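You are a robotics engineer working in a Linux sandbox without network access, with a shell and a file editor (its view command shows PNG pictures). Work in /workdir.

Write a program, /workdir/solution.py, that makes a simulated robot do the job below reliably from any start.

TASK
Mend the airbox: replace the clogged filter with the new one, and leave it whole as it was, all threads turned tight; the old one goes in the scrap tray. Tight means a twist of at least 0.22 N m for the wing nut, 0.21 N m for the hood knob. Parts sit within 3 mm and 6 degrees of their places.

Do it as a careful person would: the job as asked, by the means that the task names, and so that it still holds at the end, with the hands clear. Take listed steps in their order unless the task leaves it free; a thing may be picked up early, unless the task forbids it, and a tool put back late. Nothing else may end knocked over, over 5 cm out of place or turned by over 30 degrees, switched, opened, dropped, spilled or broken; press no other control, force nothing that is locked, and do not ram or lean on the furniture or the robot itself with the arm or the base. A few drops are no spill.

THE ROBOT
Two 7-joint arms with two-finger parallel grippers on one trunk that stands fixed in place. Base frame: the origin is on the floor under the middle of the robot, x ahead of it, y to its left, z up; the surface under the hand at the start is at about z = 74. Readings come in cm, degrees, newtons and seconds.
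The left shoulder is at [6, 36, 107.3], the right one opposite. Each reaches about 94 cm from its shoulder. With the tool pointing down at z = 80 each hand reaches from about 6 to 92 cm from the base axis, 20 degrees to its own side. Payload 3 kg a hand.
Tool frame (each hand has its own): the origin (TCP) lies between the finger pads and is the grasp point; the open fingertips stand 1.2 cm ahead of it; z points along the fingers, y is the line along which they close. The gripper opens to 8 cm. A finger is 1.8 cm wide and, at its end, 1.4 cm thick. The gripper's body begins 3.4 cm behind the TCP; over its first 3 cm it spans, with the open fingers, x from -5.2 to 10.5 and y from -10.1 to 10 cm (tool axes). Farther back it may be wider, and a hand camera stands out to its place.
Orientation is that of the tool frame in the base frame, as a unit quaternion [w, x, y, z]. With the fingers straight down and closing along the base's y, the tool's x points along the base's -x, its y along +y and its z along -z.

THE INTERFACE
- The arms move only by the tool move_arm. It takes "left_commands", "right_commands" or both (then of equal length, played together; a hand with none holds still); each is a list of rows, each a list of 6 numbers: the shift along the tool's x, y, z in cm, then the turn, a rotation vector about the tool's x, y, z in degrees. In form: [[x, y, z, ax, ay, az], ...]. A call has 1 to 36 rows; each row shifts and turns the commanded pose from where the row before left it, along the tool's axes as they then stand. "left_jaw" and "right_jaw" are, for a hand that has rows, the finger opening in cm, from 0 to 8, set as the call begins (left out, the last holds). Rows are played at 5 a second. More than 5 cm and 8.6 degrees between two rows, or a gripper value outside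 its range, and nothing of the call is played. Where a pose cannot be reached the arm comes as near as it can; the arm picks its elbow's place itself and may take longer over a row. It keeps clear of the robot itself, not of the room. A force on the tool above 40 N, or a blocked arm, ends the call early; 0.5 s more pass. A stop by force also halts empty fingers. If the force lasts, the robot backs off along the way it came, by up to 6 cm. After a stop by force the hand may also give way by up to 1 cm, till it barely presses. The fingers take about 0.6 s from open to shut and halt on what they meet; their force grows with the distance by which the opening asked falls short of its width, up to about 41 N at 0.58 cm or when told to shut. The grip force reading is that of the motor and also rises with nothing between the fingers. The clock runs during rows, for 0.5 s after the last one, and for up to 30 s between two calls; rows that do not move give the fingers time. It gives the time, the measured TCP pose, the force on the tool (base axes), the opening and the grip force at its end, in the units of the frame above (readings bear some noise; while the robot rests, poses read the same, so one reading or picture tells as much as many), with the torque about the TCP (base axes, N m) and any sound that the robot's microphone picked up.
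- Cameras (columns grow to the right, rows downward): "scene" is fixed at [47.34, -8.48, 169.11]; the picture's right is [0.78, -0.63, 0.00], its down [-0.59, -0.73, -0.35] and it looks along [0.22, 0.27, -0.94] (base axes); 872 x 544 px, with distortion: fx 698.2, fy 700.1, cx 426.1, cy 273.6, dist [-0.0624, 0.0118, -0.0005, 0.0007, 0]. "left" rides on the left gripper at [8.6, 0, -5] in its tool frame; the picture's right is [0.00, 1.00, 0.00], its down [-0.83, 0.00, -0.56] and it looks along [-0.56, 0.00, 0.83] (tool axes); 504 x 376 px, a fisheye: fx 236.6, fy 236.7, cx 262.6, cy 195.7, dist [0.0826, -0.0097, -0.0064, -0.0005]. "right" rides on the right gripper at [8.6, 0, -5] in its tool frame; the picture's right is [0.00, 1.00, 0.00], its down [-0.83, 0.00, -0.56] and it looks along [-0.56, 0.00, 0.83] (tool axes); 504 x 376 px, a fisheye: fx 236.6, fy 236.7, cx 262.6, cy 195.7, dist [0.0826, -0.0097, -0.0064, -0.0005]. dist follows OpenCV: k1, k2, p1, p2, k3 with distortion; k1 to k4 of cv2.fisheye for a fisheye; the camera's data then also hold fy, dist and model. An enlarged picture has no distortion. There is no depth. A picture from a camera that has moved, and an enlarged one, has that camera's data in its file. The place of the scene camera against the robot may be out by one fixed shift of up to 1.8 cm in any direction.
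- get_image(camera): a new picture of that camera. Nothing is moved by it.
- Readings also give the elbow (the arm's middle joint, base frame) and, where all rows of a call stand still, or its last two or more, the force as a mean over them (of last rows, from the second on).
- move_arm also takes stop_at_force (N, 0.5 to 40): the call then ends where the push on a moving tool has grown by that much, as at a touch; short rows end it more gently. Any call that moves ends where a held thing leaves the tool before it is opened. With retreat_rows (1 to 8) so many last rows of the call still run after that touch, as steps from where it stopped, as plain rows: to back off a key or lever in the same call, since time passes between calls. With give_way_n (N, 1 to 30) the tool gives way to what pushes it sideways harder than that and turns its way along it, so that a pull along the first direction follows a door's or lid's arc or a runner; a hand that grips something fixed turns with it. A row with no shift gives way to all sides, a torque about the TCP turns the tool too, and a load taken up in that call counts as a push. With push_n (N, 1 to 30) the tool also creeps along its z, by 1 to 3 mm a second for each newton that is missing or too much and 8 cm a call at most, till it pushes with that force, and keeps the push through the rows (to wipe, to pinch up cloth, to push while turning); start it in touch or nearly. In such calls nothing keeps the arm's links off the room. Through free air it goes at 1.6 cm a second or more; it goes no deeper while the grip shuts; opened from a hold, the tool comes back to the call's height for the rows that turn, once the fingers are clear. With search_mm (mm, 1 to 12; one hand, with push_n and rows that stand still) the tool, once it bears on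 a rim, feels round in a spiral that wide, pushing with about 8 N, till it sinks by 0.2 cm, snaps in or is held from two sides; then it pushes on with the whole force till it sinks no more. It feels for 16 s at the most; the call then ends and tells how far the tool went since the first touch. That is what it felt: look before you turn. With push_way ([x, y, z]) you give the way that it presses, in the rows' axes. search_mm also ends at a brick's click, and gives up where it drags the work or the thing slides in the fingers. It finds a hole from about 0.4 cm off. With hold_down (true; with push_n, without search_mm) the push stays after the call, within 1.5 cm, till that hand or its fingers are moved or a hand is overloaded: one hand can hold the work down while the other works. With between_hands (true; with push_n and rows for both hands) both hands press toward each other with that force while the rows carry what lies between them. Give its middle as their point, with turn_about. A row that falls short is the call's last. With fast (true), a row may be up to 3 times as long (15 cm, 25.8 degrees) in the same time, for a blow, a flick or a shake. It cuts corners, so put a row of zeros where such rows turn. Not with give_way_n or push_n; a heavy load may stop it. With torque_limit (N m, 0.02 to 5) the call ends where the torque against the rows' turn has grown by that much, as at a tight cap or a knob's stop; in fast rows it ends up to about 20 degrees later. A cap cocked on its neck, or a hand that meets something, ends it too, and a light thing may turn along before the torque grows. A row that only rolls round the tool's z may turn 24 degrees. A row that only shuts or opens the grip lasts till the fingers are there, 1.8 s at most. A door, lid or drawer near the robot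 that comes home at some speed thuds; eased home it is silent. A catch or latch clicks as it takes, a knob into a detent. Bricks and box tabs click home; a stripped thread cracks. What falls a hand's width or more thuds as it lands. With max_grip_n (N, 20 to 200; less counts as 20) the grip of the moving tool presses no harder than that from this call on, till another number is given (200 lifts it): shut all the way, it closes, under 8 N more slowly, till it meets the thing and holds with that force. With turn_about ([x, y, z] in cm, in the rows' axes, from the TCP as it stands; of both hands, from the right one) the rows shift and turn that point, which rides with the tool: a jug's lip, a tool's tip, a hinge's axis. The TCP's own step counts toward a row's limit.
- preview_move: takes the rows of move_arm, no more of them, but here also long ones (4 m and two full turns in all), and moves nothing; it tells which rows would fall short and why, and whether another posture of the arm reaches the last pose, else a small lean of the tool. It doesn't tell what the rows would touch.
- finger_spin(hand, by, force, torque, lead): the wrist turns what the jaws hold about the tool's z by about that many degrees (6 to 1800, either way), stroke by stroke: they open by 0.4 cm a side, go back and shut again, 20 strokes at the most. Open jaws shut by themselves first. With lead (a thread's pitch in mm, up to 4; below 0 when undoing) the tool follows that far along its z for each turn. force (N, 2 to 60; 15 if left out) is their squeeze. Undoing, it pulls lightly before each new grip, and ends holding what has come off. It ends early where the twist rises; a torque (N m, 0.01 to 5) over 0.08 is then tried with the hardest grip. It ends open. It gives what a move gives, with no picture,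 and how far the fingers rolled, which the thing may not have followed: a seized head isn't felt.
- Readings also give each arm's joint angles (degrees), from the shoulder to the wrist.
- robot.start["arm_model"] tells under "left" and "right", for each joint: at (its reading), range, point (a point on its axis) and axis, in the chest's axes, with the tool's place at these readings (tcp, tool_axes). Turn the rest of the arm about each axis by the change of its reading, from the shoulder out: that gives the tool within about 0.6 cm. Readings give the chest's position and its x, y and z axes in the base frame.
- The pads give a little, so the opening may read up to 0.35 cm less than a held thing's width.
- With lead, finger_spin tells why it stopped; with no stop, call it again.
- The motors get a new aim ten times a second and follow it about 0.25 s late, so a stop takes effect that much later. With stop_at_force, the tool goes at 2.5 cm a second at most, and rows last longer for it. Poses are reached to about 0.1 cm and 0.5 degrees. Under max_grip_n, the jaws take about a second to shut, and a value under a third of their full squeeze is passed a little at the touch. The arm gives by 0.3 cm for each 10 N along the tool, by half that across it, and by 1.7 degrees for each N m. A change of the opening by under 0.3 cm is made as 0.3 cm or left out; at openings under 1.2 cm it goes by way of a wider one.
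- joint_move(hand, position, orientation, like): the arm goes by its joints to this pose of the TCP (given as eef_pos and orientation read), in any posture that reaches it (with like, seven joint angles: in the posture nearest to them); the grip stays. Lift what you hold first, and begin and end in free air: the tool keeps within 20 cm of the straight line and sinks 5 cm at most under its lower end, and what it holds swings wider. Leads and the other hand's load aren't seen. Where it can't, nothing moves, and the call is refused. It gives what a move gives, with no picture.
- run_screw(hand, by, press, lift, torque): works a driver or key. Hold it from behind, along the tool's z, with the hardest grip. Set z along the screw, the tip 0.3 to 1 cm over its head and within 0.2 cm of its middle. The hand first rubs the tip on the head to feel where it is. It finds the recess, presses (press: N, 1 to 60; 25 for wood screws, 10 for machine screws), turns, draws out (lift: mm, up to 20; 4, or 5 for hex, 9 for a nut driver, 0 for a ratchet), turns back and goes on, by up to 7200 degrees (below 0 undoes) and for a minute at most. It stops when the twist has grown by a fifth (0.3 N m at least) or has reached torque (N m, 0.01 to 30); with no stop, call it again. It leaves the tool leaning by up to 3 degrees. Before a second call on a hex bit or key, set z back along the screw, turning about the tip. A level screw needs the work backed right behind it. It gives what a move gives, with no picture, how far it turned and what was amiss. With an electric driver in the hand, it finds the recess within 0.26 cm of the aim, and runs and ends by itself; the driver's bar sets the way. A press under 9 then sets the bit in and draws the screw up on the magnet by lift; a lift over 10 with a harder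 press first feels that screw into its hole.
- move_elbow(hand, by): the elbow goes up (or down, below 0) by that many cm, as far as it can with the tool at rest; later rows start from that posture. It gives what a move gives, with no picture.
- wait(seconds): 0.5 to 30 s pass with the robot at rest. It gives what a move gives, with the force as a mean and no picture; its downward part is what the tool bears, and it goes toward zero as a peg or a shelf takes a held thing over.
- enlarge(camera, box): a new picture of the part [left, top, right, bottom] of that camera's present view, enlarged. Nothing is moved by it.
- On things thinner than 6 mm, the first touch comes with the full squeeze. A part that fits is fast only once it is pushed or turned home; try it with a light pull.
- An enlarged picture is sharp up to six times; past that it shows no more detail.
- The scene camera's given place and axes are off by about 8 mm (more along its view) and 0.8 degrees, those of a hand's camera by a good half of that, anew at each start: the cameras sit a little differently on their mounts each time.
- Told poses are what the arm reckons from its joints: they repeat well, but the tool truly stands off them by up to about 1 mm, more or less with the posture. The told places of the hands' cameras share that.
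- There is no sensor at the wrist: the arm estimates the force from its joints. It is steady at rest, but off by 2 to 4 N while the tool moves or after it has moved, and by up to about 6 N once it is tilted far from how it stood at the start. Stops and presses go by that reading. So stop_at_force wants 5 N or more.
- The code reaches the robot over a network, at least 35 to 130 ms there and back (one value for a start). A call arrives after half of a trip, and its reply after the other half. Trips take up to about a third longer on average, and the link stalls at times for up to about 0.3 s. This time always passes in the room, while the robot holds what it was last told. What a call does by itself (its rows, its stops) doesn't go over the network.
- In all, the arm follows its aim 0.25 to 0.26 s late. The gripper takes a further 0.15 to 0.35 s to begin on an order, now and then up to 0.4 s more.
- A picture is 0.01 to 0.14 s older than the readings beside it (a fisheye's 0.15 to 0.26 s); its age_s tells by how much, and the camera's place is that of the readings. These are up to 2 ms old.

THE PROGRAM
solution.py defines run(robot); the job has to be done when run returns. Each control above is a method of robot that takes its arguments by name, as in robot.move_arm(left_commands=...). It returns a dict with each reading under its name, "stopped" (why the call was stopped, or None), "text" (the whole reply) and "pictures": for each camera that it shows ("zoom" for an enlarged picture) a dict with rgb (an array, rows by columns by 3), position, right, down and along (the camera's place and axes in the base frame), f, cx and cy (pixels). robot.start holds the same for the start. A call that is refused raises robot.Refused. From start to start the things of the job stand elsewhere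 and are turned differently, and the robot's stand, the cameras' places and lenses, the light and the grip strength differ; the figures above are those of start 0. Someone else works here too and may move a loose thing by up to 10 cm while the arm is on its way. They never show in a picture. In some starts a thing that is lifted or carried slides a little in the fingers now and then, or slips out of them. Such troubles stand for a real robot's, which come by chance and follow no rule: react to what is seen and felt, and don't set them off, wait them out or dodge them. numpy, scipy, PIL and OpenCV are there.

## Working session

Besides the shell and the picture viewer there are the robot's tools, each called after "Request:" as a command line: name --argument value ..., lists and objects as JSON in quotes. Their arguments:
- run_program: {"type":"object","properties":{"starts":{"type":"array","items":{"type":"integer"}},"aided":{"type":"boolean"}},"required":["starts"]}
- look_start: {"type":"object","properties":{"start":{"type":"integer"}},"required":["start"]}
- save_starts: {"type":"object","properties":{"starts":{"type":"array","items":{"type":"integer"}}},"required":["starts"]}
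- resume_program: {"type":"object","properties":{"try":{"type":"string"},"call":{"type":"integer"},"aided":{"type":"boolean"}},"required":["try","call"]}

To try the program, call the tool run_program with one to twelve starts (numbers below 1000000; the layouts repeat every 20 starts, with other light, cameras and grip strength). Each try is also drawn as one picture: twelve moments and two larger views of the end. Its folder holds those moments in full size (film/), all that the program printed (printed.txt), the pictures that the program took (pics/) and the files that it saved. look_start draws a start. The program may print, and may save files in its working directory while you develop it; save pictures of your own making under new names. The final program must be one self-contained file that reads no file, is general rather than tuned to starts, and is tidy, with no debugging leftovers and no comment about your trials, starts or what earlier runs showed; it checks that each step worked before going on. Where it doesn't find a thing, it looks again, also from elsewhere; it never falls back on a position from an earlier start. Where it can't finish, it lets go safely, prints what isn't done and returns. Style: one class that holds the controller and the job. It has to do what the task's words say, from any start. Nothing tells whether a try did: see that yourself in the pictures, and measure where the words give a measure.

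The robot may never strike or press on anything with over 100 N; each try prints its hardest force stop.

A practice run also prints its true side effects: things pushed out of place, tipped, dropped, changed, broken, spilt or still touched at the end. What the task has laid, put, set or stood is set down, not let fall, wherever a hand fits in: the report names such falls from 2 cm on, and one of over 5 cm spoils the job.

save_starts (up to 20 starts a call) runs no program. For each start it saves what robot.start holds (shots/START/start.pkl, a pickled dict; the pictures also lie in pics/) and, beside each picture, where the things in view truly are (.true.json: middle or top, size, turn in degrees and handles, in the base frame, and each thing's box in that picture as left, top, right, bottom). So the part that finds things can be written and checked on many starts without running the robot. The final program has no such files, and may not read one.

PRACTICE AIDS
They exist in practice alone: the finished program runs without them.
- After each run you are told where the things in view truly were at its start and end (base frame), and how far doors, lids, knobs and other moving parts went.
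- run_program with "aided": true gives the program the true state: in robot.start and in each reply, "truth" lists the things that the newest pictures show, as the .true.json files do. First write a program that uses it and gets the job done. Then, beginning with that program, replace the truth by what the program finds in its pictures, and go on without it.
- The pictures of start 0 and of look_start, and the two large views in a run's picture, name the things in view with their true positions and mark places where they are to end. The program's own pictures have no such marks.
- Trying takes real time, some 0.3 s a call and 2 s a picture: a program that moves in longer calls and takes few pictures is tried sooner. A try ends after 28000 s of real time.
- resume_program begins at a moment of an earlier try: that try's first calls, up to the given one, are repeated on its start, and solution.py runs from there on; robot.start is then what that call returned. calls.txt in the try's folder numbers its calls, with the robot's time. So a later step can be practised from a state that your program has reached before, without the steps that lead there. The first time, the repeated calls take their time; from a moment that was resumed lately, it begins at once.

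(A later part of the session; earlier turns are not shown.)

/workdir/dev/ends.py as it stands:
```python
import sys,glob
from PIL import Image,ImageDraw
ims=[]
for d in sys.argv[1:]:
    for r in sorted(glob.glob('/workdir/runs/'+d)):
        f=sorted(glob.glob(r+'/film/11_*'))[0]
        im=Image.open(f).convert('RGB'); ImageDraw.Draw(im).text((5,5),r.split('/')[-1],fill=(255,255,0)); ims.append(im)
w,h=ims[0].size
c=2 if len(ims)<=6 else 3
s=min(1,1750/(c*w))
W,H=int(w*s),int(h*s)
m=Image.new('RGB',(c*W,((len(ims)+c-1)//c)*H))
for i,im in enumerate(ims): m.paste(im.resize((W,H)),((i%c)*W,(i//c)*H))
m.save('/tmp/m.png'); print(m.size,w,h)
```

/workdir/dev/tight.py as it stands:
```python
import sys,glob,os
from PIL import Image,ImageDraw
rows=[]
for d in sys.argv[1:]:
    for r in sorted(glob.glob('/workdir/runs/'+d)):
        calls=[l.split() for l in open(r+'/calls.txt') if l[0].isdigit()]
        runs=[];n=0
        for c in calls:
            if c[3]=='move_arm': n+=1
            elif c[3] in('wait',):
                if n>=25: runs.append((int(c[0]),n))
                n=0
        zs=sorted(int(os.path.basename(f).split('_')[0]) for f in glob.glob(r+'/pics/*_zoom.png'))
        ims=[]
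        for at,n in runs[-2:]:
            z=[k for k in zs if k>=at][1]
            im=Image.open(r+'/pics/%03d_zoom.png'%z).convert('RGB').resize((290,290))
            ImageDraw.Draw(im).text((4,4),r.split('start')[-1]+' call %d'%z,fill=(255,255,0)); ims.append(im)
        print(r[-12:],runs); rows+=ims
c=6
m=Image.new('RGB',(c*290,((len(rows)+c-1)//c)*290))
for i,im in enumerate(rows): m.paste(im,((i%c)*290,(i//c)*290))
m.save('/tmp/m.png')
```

Request:
run_program --starts '[416,418,401,410,7036,7058,12344,23457,50013,90019,314160,777767]' --aided false

```text
start 416: the program ran to its end; ended at 1486 s after 722 calls; force stops 0; side effects: none; picture: runs/045_start416/film.png
truly, at the start (base frame, cm): new filter middle [60.0, -15.2, 77.7], turned -34.0 degrees; red airbox hood middle [65.0, 0.0, 83.5], turned -90.0 degrees; hood knob middle [65.0, 0.0, 88.4], turned -90.0 degrees; scrap tray top [67.5, 21.5, 75.8], turned -90.0 degrees; airbox base middle [65.0, 0.0, 81.9], turned -90.0 degrees; scrap tray middle [67.5, 21.5, 76.8], turned -90.0 degrees; airbox board middle [60.5, 0.0, 75.2], turned -90.0 degrees
truly, at the end (base frame, cm): new filter middle [65.0, -0.1, 81.9], turned -90.0 degrees; red airbox hood middle [65.0, 0.1, 83.5], turned -90.0 degrees; hood knob middle [65.0, 0.0, 88.4], turned -152.0 degrees; clogged filter middle [67.5, 21.5, 78.1], turned -150.0 degrees; scrap tray top [67.5, 21.5, 75.8], turned -90.0 degrees
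Done: the airbox has its new filter and is closed tight; the old filter is in the tray.

start 418: the program ran to its end; ended at 1542 s after 745 calls; force stops 0; side effects: none; picture: runs/045_start418/film.png
truly, at the start (base frame, cm): new filter middle [56.0, -10.7, 77.7], turned 103.0 degrees; red airbox hood middle [55.0, 5.0, 83.5], turned -90.0 degrees; hood knob middle [55.0, 5.0, 88.4], turned -90.0 degrees; scrap tray top [57.5, 26.5, 75.8], turned -90.0 degrees; scrap tray middle [57.5, 26.5, 76.8], turned -90.0 degrees; airbox base middle [55.0, 5.0, 81.9], turned -90.0 degrees; airbox board middle [50.5, 5.0, 75.2], turned -90.0 degrees
truly, at the end (base frame, cm): new filter middle [55.0, 5.0, 81.9], turned 90.0 degrees; red airbox hood middle [55.0, 5.0, 83.5], turned -90.0 degrees; hood knob middle [55.0, 5.0, 88.4], turned 10.0 degrees; clogged filter middle [57.6, 26.6, 78.1], turned -150.0 degrees; scrap tray top [57.5, 26.5, 75.8], turned -90.0 degrees; scrap tray middle [57.5, 26.5, 76.8], turned -90.0 degrees; spark plug packet middle [48.0, -67.5, 75.0], turned -6.0 degrees
Trying again to take off the retaining plate: the retaining plate slipped out of the fingers.
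Done: the airbox has its new filter and is closed tight; the old filter is in the tray.

start 401: the program ran to its end; ended at 1623 s after 780 calls; force stops 0; side effects: none; picture: runs/045_start401/film.png
truly, at the start (base frame, cm): new filter middle [55.6, -30.3, 77.7], turned -164.0 degrees; red airbox hood middle [50.0, -10.0, 83.5], turned -90.0 degrees; hood knob middle [50.0, -10.0, 88.4], turned -90.0 degrees; scrap tray top [52.5, 11.5, 75.8], turned -90.0 degrees; scrap tray middle [52.5, 11.5, 76.8], turned -90.0 degrees; airbox leaflet middle [73.0, -11.4, 87.3], turned -89.0 degrees; airbox base middle [50.0, -10.0, 81.9], turned -90.0 degrees; airbox board middle [45.5, -10.0, 75.2], turned -90.0 degrees
truly, at the end (base frame, cm): new filter middle [50.1, -10.0, 81.9], turned -91.0 degrees; red airbox hood middle [50.0, -10.1, 83.5], turned -90.0 degrees; hood knob middle [50.0, -10.0, 88.4], turned 42.0 degrees; clogged filter middle [52.5, 11.5, 78.1], turned 30.0 degrees; scrap tray top [52.5, 11.5, 75.8], turned -90.0 degrees; scrap tray middle [52.5, 11.5, 76.8], turned -90.0 degrees
Trying again to take off the hood knob: the hood knob slipped out of the fingers.
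Done: the airbox has its new filter and is closed tight; the old filter is in the tray.

start 410: the program ran to its end; ended at 1495 s after 732 calls; force stops 0; side effects: none; picture: runs/045_start410/film.png
truly, at the start (base frame, cm): new filter middle [68.5, -7.7, 77.7], turned 99.0 degrees; red airbox hood middle [60.0, 10.0, 83.5], turned -90.0 degrees; hood knob middle [60.0, 10.0, 88.4], turned -90.0 degrees; scrap tray top [62.5, 31.5, 75.8], turned -90.0 degrees; airbox base middle [60.0, 10.0, 81.9], turned -90.0 degrees; scrap tray middle [62.5, 31.5, 76.8], turned -90.0 degrees; airbox board middle [55.5, 10.0, 75.2], turned -90.0 degrees
truly, at the end (base frame, cm): new filter middle [59.9, 10.0, 81.9], turned 90.0 degrees; red airbox hood middle [60.1, 9.9, 83.5], turned -90.0 degrees; hood knob middle [60.0, 10.0, 88.4], turned -30.0 degrees; clogged filter middle [62.6, 31.6, 78.1], turned -149.0 degrees; scrap tray top [62.5, 31.5, 75.8], turned -90.0 degrees; scrap tray middle [62.5, 31.5, 76.8], turned -90.0 degrees; spark plug packet middle [53.0, -62.5, 75.0], turned -6.0 degrees
Done: the airbox has its new filter and is closed tight; the old filter is in the tray.

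start 7036: the program ran to its end; ended at 1562 s after 762 calls; force stops 0; side effects: none; picture: runs/045_start7036/film.png
truly, at the start (base frame, cm): new filter middle [60.0, -15.2, 77.7], turned -34.0 degrees; red airbox hood middle [65.0, 0.0, 83.5], turned -90.0 degrees; hood knob middle [65.0, 0.0, 88.4], turned -90.0 degrees; scrap tray top [67.5, 21.5, 75.8], turned -90.0 degrees; scrap tray middle [67.5, 21.5, 76.8], turned -90.0 degrees; airbox base middle [65.0, 0.0, 81.9], turned -90.0 degrees; airbox board middle [60.5, 0.0, 75.2], turned -90.0 degrees
truly, at the end (base frame, cm): new filter middle [65.0, 0.0, 81.9], turned -90.0 degrees; filter retaining plate middle [65.0, 0.0, 84.6], turned -90.0 degrees; red airbox hood middle [65.0, 0.1, 83.5], turned -90.0 degrees; wing nut middle [65.0, 0.0, 86.1], turned 102.0 degrees; hood knob middle [65.0, 0.0, 88.4], turned -75.0 degrees; clogged filter middle [67.7, 21.6, 78.1], turned -150.0 degrees; scrap tray top [67.5, 21.5, 75.8], turned -90.0 degrees
Trying again to fit the hood: the hood is no longer where it was.
Done: the airbox has its new filter and is closed tight; the old filter is in the tray.

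start 7058: the program ran to its end; ended at 1483 s after 738 calls; force stops 0; side effects: none; picture: runs/045_start7058/film.png
truly, at the start (base frame, cm): new filter middle [56.0, -10.7, 77.7], turned 103.0 degrees; red airbox hood middle [55.0, 5.0, 83.5], turned -90.0 degrees; hood knob middle [55.0, 5.0, 88.4], turned -90.0 degrees; scrap tray top [57.5, 26.5, 75.8], turned -90.0 degrees; scrap tray middle [57.5, 26.5, 76.8], turned -90.0 degrees; airbox base middle [55.0, 5.0, 81.9], turned -90.0 degrees; airbox board middle [50.5, 5.0, 75.2], turned -90.0 degrees; airbox leaflet middle [78.6, 5.3, 87.3], turned -86.0 degrees
truly, at the end (base frame, cm): new filter middle [54.9, 5.0, 81.9], turned 90.0 degrees; red airbox hood middle [55.0, 5.0, 83.5], turned -91.0 degrees; hood knob middle [55.0, 5.0, 88.4], turned 51.0 degrees; clogged filter middle [57.6, 26.5, 78.1], turned -150.0 degrees; scrap tray top [57.5, 26.5, 75.8], turned -90.0 degrees; scrap tray middle [57.5, 26.5, 76.8], turned -90.0 degrees; spark plug packet middle [48.0, -67.5, 75.0], turned -6.0 degrees
Done: the airbox has its new filter and is closed tight; the old filter is in the tray.

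start 12344: the program ran to its end; ended at 1518 s after 727 calls; force stops 0; side effects: none; picture: runs/045_start12344/film.png
truly, at the start (base frame, cm): new filter middle [77.3, -7.9, 77.7], turned 151.0 degrees; red airbox hood middle [70.0, 5.0, 83.5], turned -90.0 degrees; hood knob middle [70.0, 5.0, 88.4], turned -90.0 degrees; scrap tray top [72.5, 26.5, 75.8], turned -90.0 degrees; scrap tray middle [72.5, 26.5, 76.8], turned -90.0 degrees; airbox base middle [70.0, 5.0, 81.9], turned -90.0 degrees; airbox board middle [65.5, 5.0, 75.2], turned -90.0 degrees
truly, at the end (base frame, cm): new filter middle [70.0, 5.0, 81.9], turned -91.0 degrees; red airbox hood middle [70.0, 5.0, 83.5], turned -90.0 degrees; hood knob middle [70.0, 5.0, 88.4], turned -9.0 degrees; clogged filter middle [72.4, 26.5, 78.1], turned 29.0 degrees; scrap tray top [72.5, 26.5, 75.8], turned -90.0 degrees
Trying again to take off the wing nut: the fingers did not close squarely on the wing nut.
Done: the airbox has its new filter and is closed tight; the old filter is in the tray.

start 23457: the program ran to its end; ended at 1443 s after 724 calls; force stops 0; side effects: none; picture: runs/045_start23457/film.png
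truly, at the start (base frame, cm): new filter middle [63.6, -21.1, 77.7], turned 95.0 degrees; red airbox hood middle [55.0, 5.0, 83.5], turned -90.0 degrees; hood knob middle [55.0, 5.0, 88.4], turned -90.0 degrees; scrap tray top [57.5, 26.5, 75.8], turned -90.0 degrees; scrap tray middle [57.5, 26.5, 76.8], turned -90.0 degrees; airbox base middle [55.0, 5.0, 81.9], turned -90.0 degrees; airbox board middle [50.5, 5.0, 75.2], turned -90.0 degrees; airbox leaflet middle [82.2, 9.8, 87.3], turned -91.0 degrees
truly, at the end (base frame, cm): new filter middle [55.0, 5.0, 81.9], turned 88.0 degrees; red airbox hood middle [55.0, 4.9, 83.5], turned -91.0 degrees; hood knob middle [55.0, 5.0, 88.4], turned 99.0 degrees; clogged filter middle [57.7, 26.5, 78.1], turned -149.0 degrees; scrap tray top [57.5, 26.5, 75.8], turned -90.0 degrees; scrap tray middle [57.5, 26.5, 76.8], turned -90.0 degrees; spark plug packet middle [48.0, -67.5, 75.0], turned -6.0 degrees
Done: the airbox has its new filter and is closed tight; the old filter is in the tray.

start 50013: the program ran to its end; ended at 1500 s after 718 calls; force stops 0; side effects: none; picture: runs/045_start50013/film.png
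truly, at the start (base frame, cm): new filter middle [71.9, -23.2, 77.7], turned -97.0 degrees; red airbox hood middle [70.0, 0.0, 83.5], turned -90.0 degrees; hood knob middle [70.0, 0.0, 88.4], turned -90.0 degrees; scrap tray top [72.5, 21.5, 75.8], turned -90.0 degrees; scrap tray middle [72.5, 21.5, 76.8], turned -90.0 degrees; airbox base middle [70.0, 0.0, 81.9], turned -90.0 degrees; airbox board middle [65.5, 0.0, 75.2], turned -90.0 degrees
truly, at the end (base frame, cm): new filter middle [70.0, 0.0, 81.9], turned -91.0 degrees; red airbox hood middle [70.0, 0.0, 83.5], turned -90.0 degrees; hood knob middle [70.0, 0.0, 88.4], turned 1.0 degrees; clogged filter middle [72.4, 21.5, 78.1], turned -90.0 degrees; scrap tray top [72.5, 21.5, 75.8], turned -90.0 degrees
Done: the airbox has its new filter and is closed tight; the old filter is in the tray.

start 90019: the program ran to its end; ended at 1768 s after 836 calls; force stops 0; side effects: none; picture: runs/045_start90019/film.png
truly, at the start (base frame, cm): new filter middle [59.0, -20.8, 77.7], turned 75.0 degrees; red airbox hood middle [50.0, -10.0, 83.5], turned -90.0 degrees; hood knob middle [50.0, -10.0, 88.4], turned -90.0 degrees; scrap tray top [52.5, 11.5, 75.8], turned -90.0 degrees; scrap tray middle [52.5, 11.5, 76.8], turned -90.0 degrees; airbox leaflet middle [76.3, -8.4, 87.3], turned -90.0 degrees; airbox base middle [50.0, -10.0, 81.9], turned -90.0 degrees; airbox board middle [45.5, -10.0, 75.2], turned -90.0 degrees
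truly, at the end (base frame, cm): new filter middle [50.0, -10.1, 81.9], turned 89.0 degrees; red airbox hood middle [50.0, -10.1, 83.5], turned -89.0 degrees; hood knob middle [50.0, -10.0, 88.4], turned 180.0 degrees; clogged filter middle [52.6, 11.5, 78.1], turned -179.0 degrees; scrap tray top [52.5, 11.5, 75.8], turned -90.0 degrees; scrap tray middle [52.5, 11.5, 76.8], turned -90.0 degrees
Trying again to take off the retaining plate: the retaining plate slipped out of the fingers.
Trying again to fit the wing nut: the wing nut is no longer where it was.
Done: the airbox has its new filter and is closed tight; the old filter is in the tray.

start 314160: the program ran to its end; ended at 1581 s after 754 calls; force stops 0; side effects: none; picture: runs/045_start314160/film.png
truly, at the start (base frame, cm): new filter middle [59.2, -7.3, 77.7], turned -41.0 degrees; red airbox hood middle [65.0, 10.0, 83.5], turned -90.0 degrees; hood knob middle [65.0, 10.0, 88.4], turned -90.0 degrees; scrap tray top [67.5, 31.5, 75.8], turned -90.0 degrees; scrap tray middle [67.5, 31.5, 76.8], turned -90.0 degrees; airbox base middle [65.0, 10.0, 81.9], turned -90.0 degrees; airbox board middle [60.5, 10.0, 75.2], turned -90.0 degrees
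truly, at the end (base frame, cm): red airbox hood middle [65.1, 10.1, 83.5], turned -90.0 degrees; hood knob middle [65.0, 10.0, 88.4], turned 105.0 degrees; clogged filter middle [67.7, 31.6, 78.1], turned -150.0 degrees; scrap tray top [67.5, 31.5, 75.8], turned -90.0 degrees; scrap tray middle [67.5, 31.5, 76.8], turned -90.0 degrees; spark plug packet middle [58.0, -62.5, 75.0], turned -6.0 degrees
Trying again to fit the hood knob: the hood knob is no longer where it was.
Done: the airbox has its new filter and is closed tight; the old filter is in the tray.

start 777767: the program ran to its end; ended at 1696 s after 806 calls; force stops 0; side effects: none; picture: runs/045_start777767/film.png
truly, at the start (base frame, cm): new filter middle [53.6, -31.2, 77.7], turned 12.0 degrees; red airbox hood middle [50.0, -5.0, 83.5], turned -90.0 degrees; hood knob middle [50.0, -5.0, 88.4], turned -90.0 degrees; scrap tray top [52.5, 16.5, 75.8], turned -90.0 degrees; airbox leaflet middle [76.7, -1.4, 87.3], turned -86.0 degrees; scrap tray middle [52.5, 16.5, 76.8], turned -90.0 degrees; airbox base middle [50.0, -5.0, 81.9], turned -90.0 degrees; airbox board middle [45.5, -5.0, 75.2], turned -90.0 degrees
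truly, at the end (base frame, cm): new filter middle [50.0, -4.9, 81.9], turned 89.0 degrees; red airbox hood middle [50.0, -4.9, 83.5], turned -89.0 degrees; hood knob middle [50.0, -5.0, 88.4], turned -14.0 degrees; clogged filter middle [52.6, 16.4, 78.1], turned 180.0 degrees; scrap tray top [52.5, 16.5, 75.8], turned -90.0 degrees; scrap tray middle [52.5, 16.5, 76.8], turned -90.0 degrees
Trying again to take off the hood: the hood slipped out of the fingers.
Trying again to take off the hood: the hood is no longer where it was.
The hood was not handed over: the hand touched something on its way in.
Done: the airbox has its new filter and is closed tight; the old filter is in the tray.
```

```bash
cd /workdir; python3 dev/ends.py '045_*'; cp /tmp/m.png /tmp/ends.png; sed -i 's/for at,n in runs\[-2:\]:/for at,n in runs[-2:-1]:/' dev/tight.py; python3 dev/tight.py '045_*'; cp /tmp/m.png /tmp/nuts.png
```

```text
(1749, 1456) 640 400
5_start12344 [(128, 48), (269, 62), (587, 66), (709, 47)]
5_start23457 [(130, 48), (269, 58), (554, 63), (706, 54)]
_start314160 [(127, 44), (260, 60), (594, 71), (736, 48)]
045_start401 [(127, 47), (276, 60), (611, 67), (760, 51)]
045_start410 [(131, 48), (268, 52), (568, 64), (714, 54)]
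045_start416 [(127, 43), (267, 54), (567, 62), (702, 46)]
045_start418 [(128, 46), (259, 53), (600, 63), (727, 47)]
5_start50013 [(133, 48), (270, 56), (584, 62), (700, 45)]
45_start7036 [(124, 44), (261, 57), (584, 68), (744, 53)]
45_start7058 [(126, 49), (267, 56), (587, 65), (720, 47)]
_start777767 [(123, 45), (353, 52), (666, 63), (786, 51)]
5_start90019 [(129, 49), (264, 56), (689, 64), (816, 47)]
```

View /tmp/ends.png

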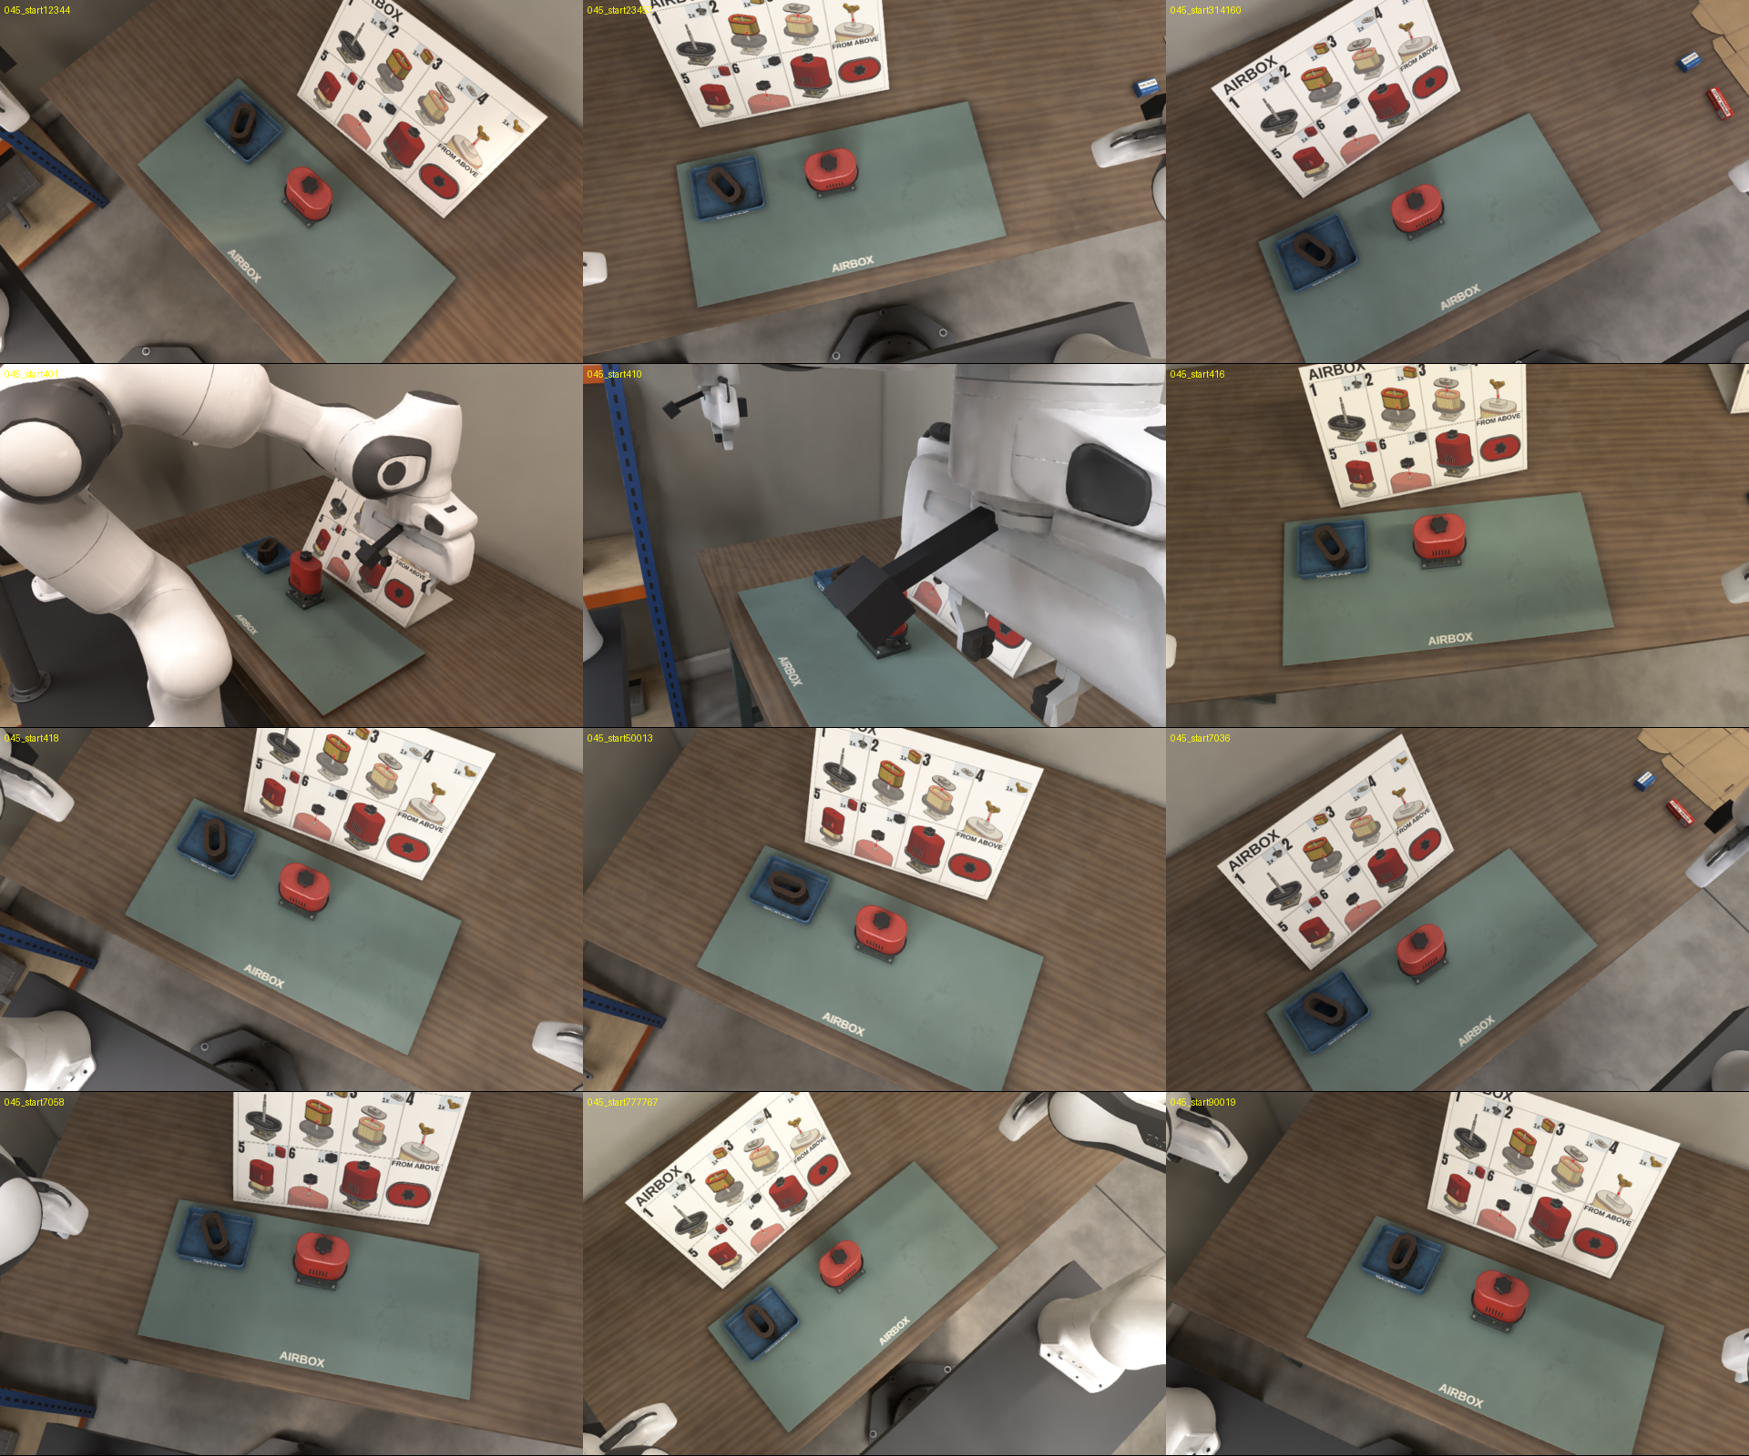

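View /tmp/nuts.png

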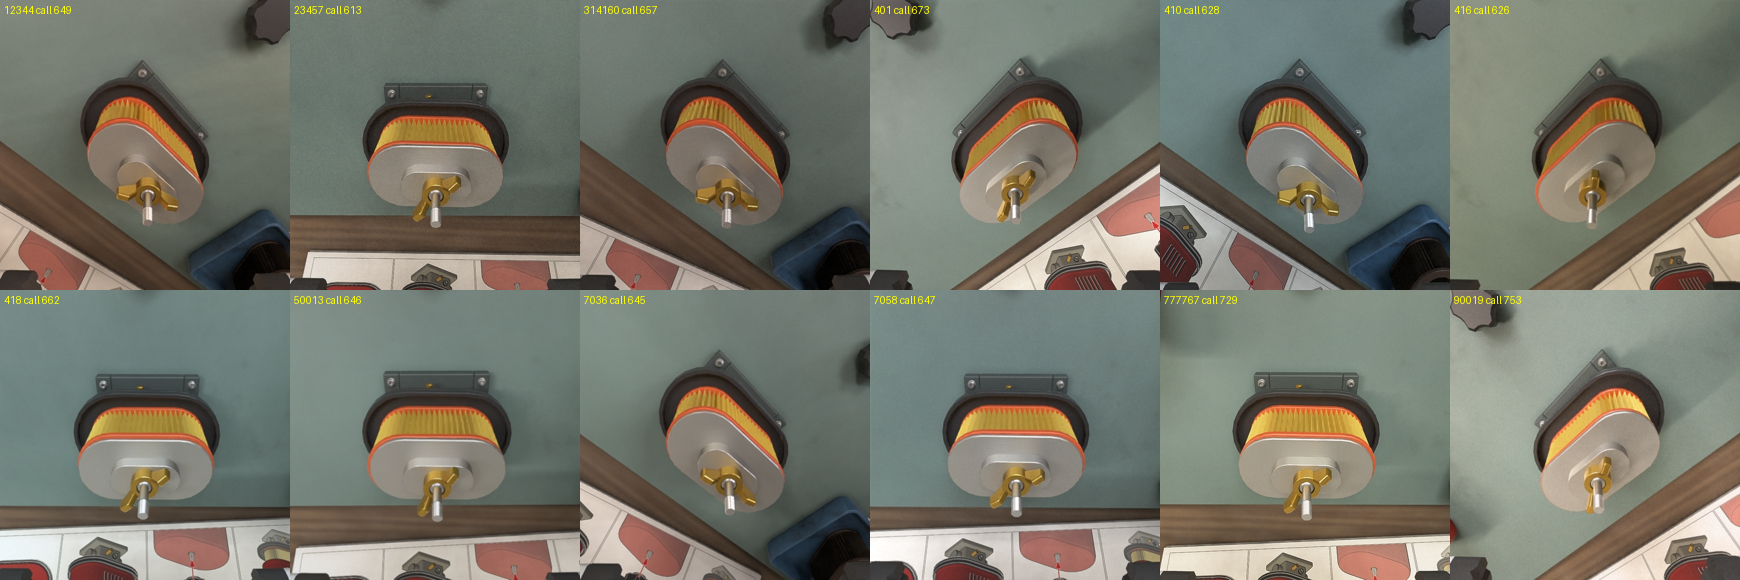

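View /workdir/runs/045_start777767/film.png

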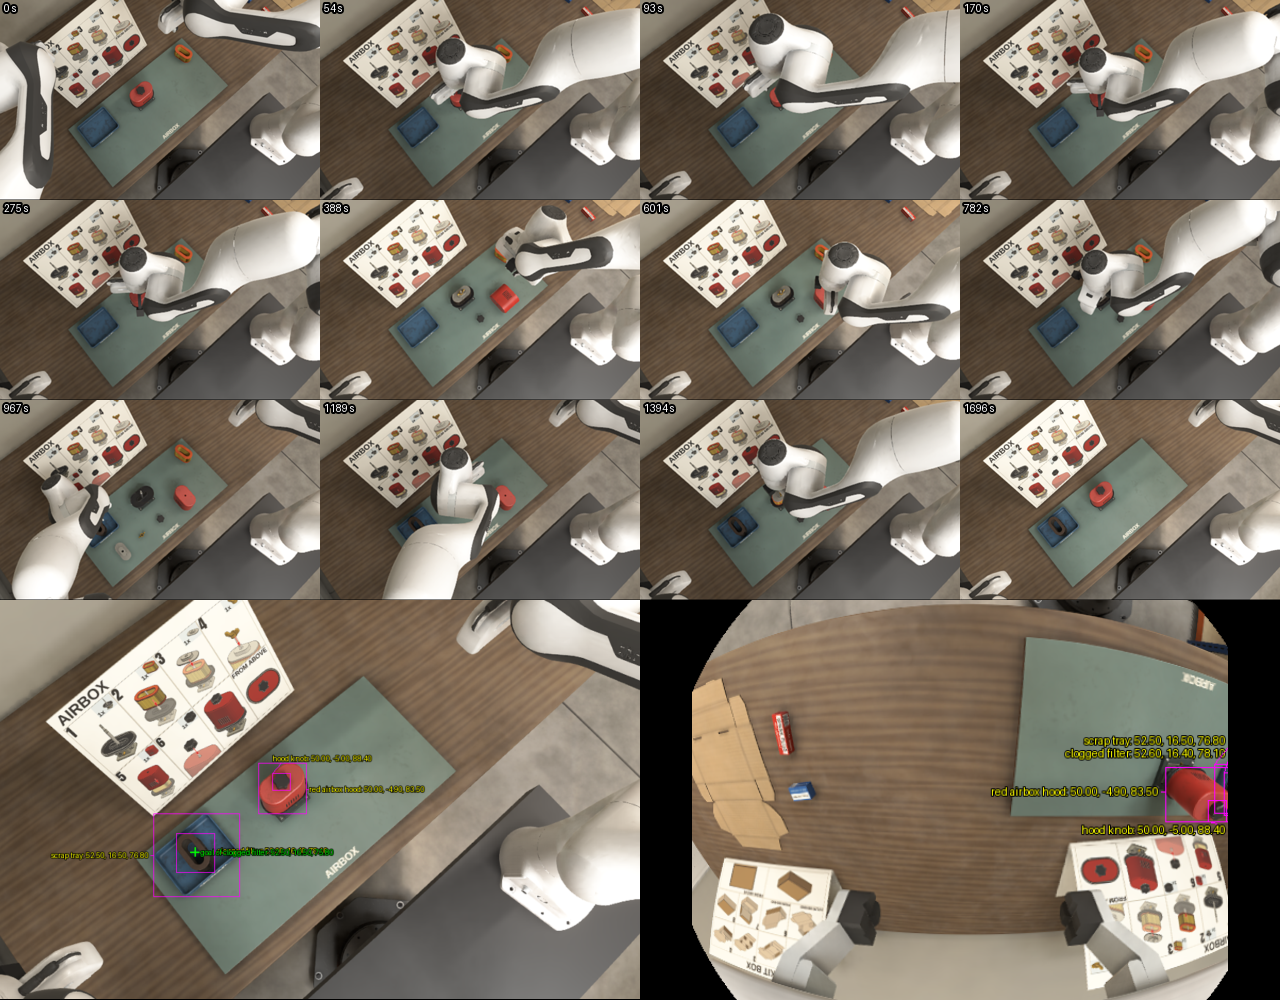

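```bash
cd /workdir; md5sum solution.py runs/045_start416/solution.py runs/039_start201/solution.py; grep -nE "truth|open\(|pickle|^import|^from" solution.py; cat runs/0{39,40,45}_*/printed.txt | sed 's/.*: the/the/' | sed -E 's/the (wing nut|old filter|new filter|retaining plate|hood knob|hood) /X /' | sort | uniq -c; grep -l slipped runs/0{39,40,45}_*/printed.txt | wc -l
```

```text
8f7895d27f143395f5df0aad2cb159ce  solution.py
8f7895d27f143395f5df0aad2cb159ce  runs/045_start416/solution.py
8f7895d27f143395f5df0aad2cb159ce  runs/039_start201/solution.py
10:import functools
11:import itertools
12:from types import SimpleNamespace
14:import cv2
15:import numpy as np
16:from numpy.linalg import inv, norm
17:from scipy.optimize import least_squares
18:from scipy.spatial import ConvexHull
19:from scipy.spatial.transform import Rotation
      8 X is no longer where it was.
     11 X slipped out of the fingers.
     30 the airbox has its new filter and is closed tight; X is in the tray.
      1 the fingers did not close squarely on the wing nut.
      1 the hand touched something on its way in.
9
```

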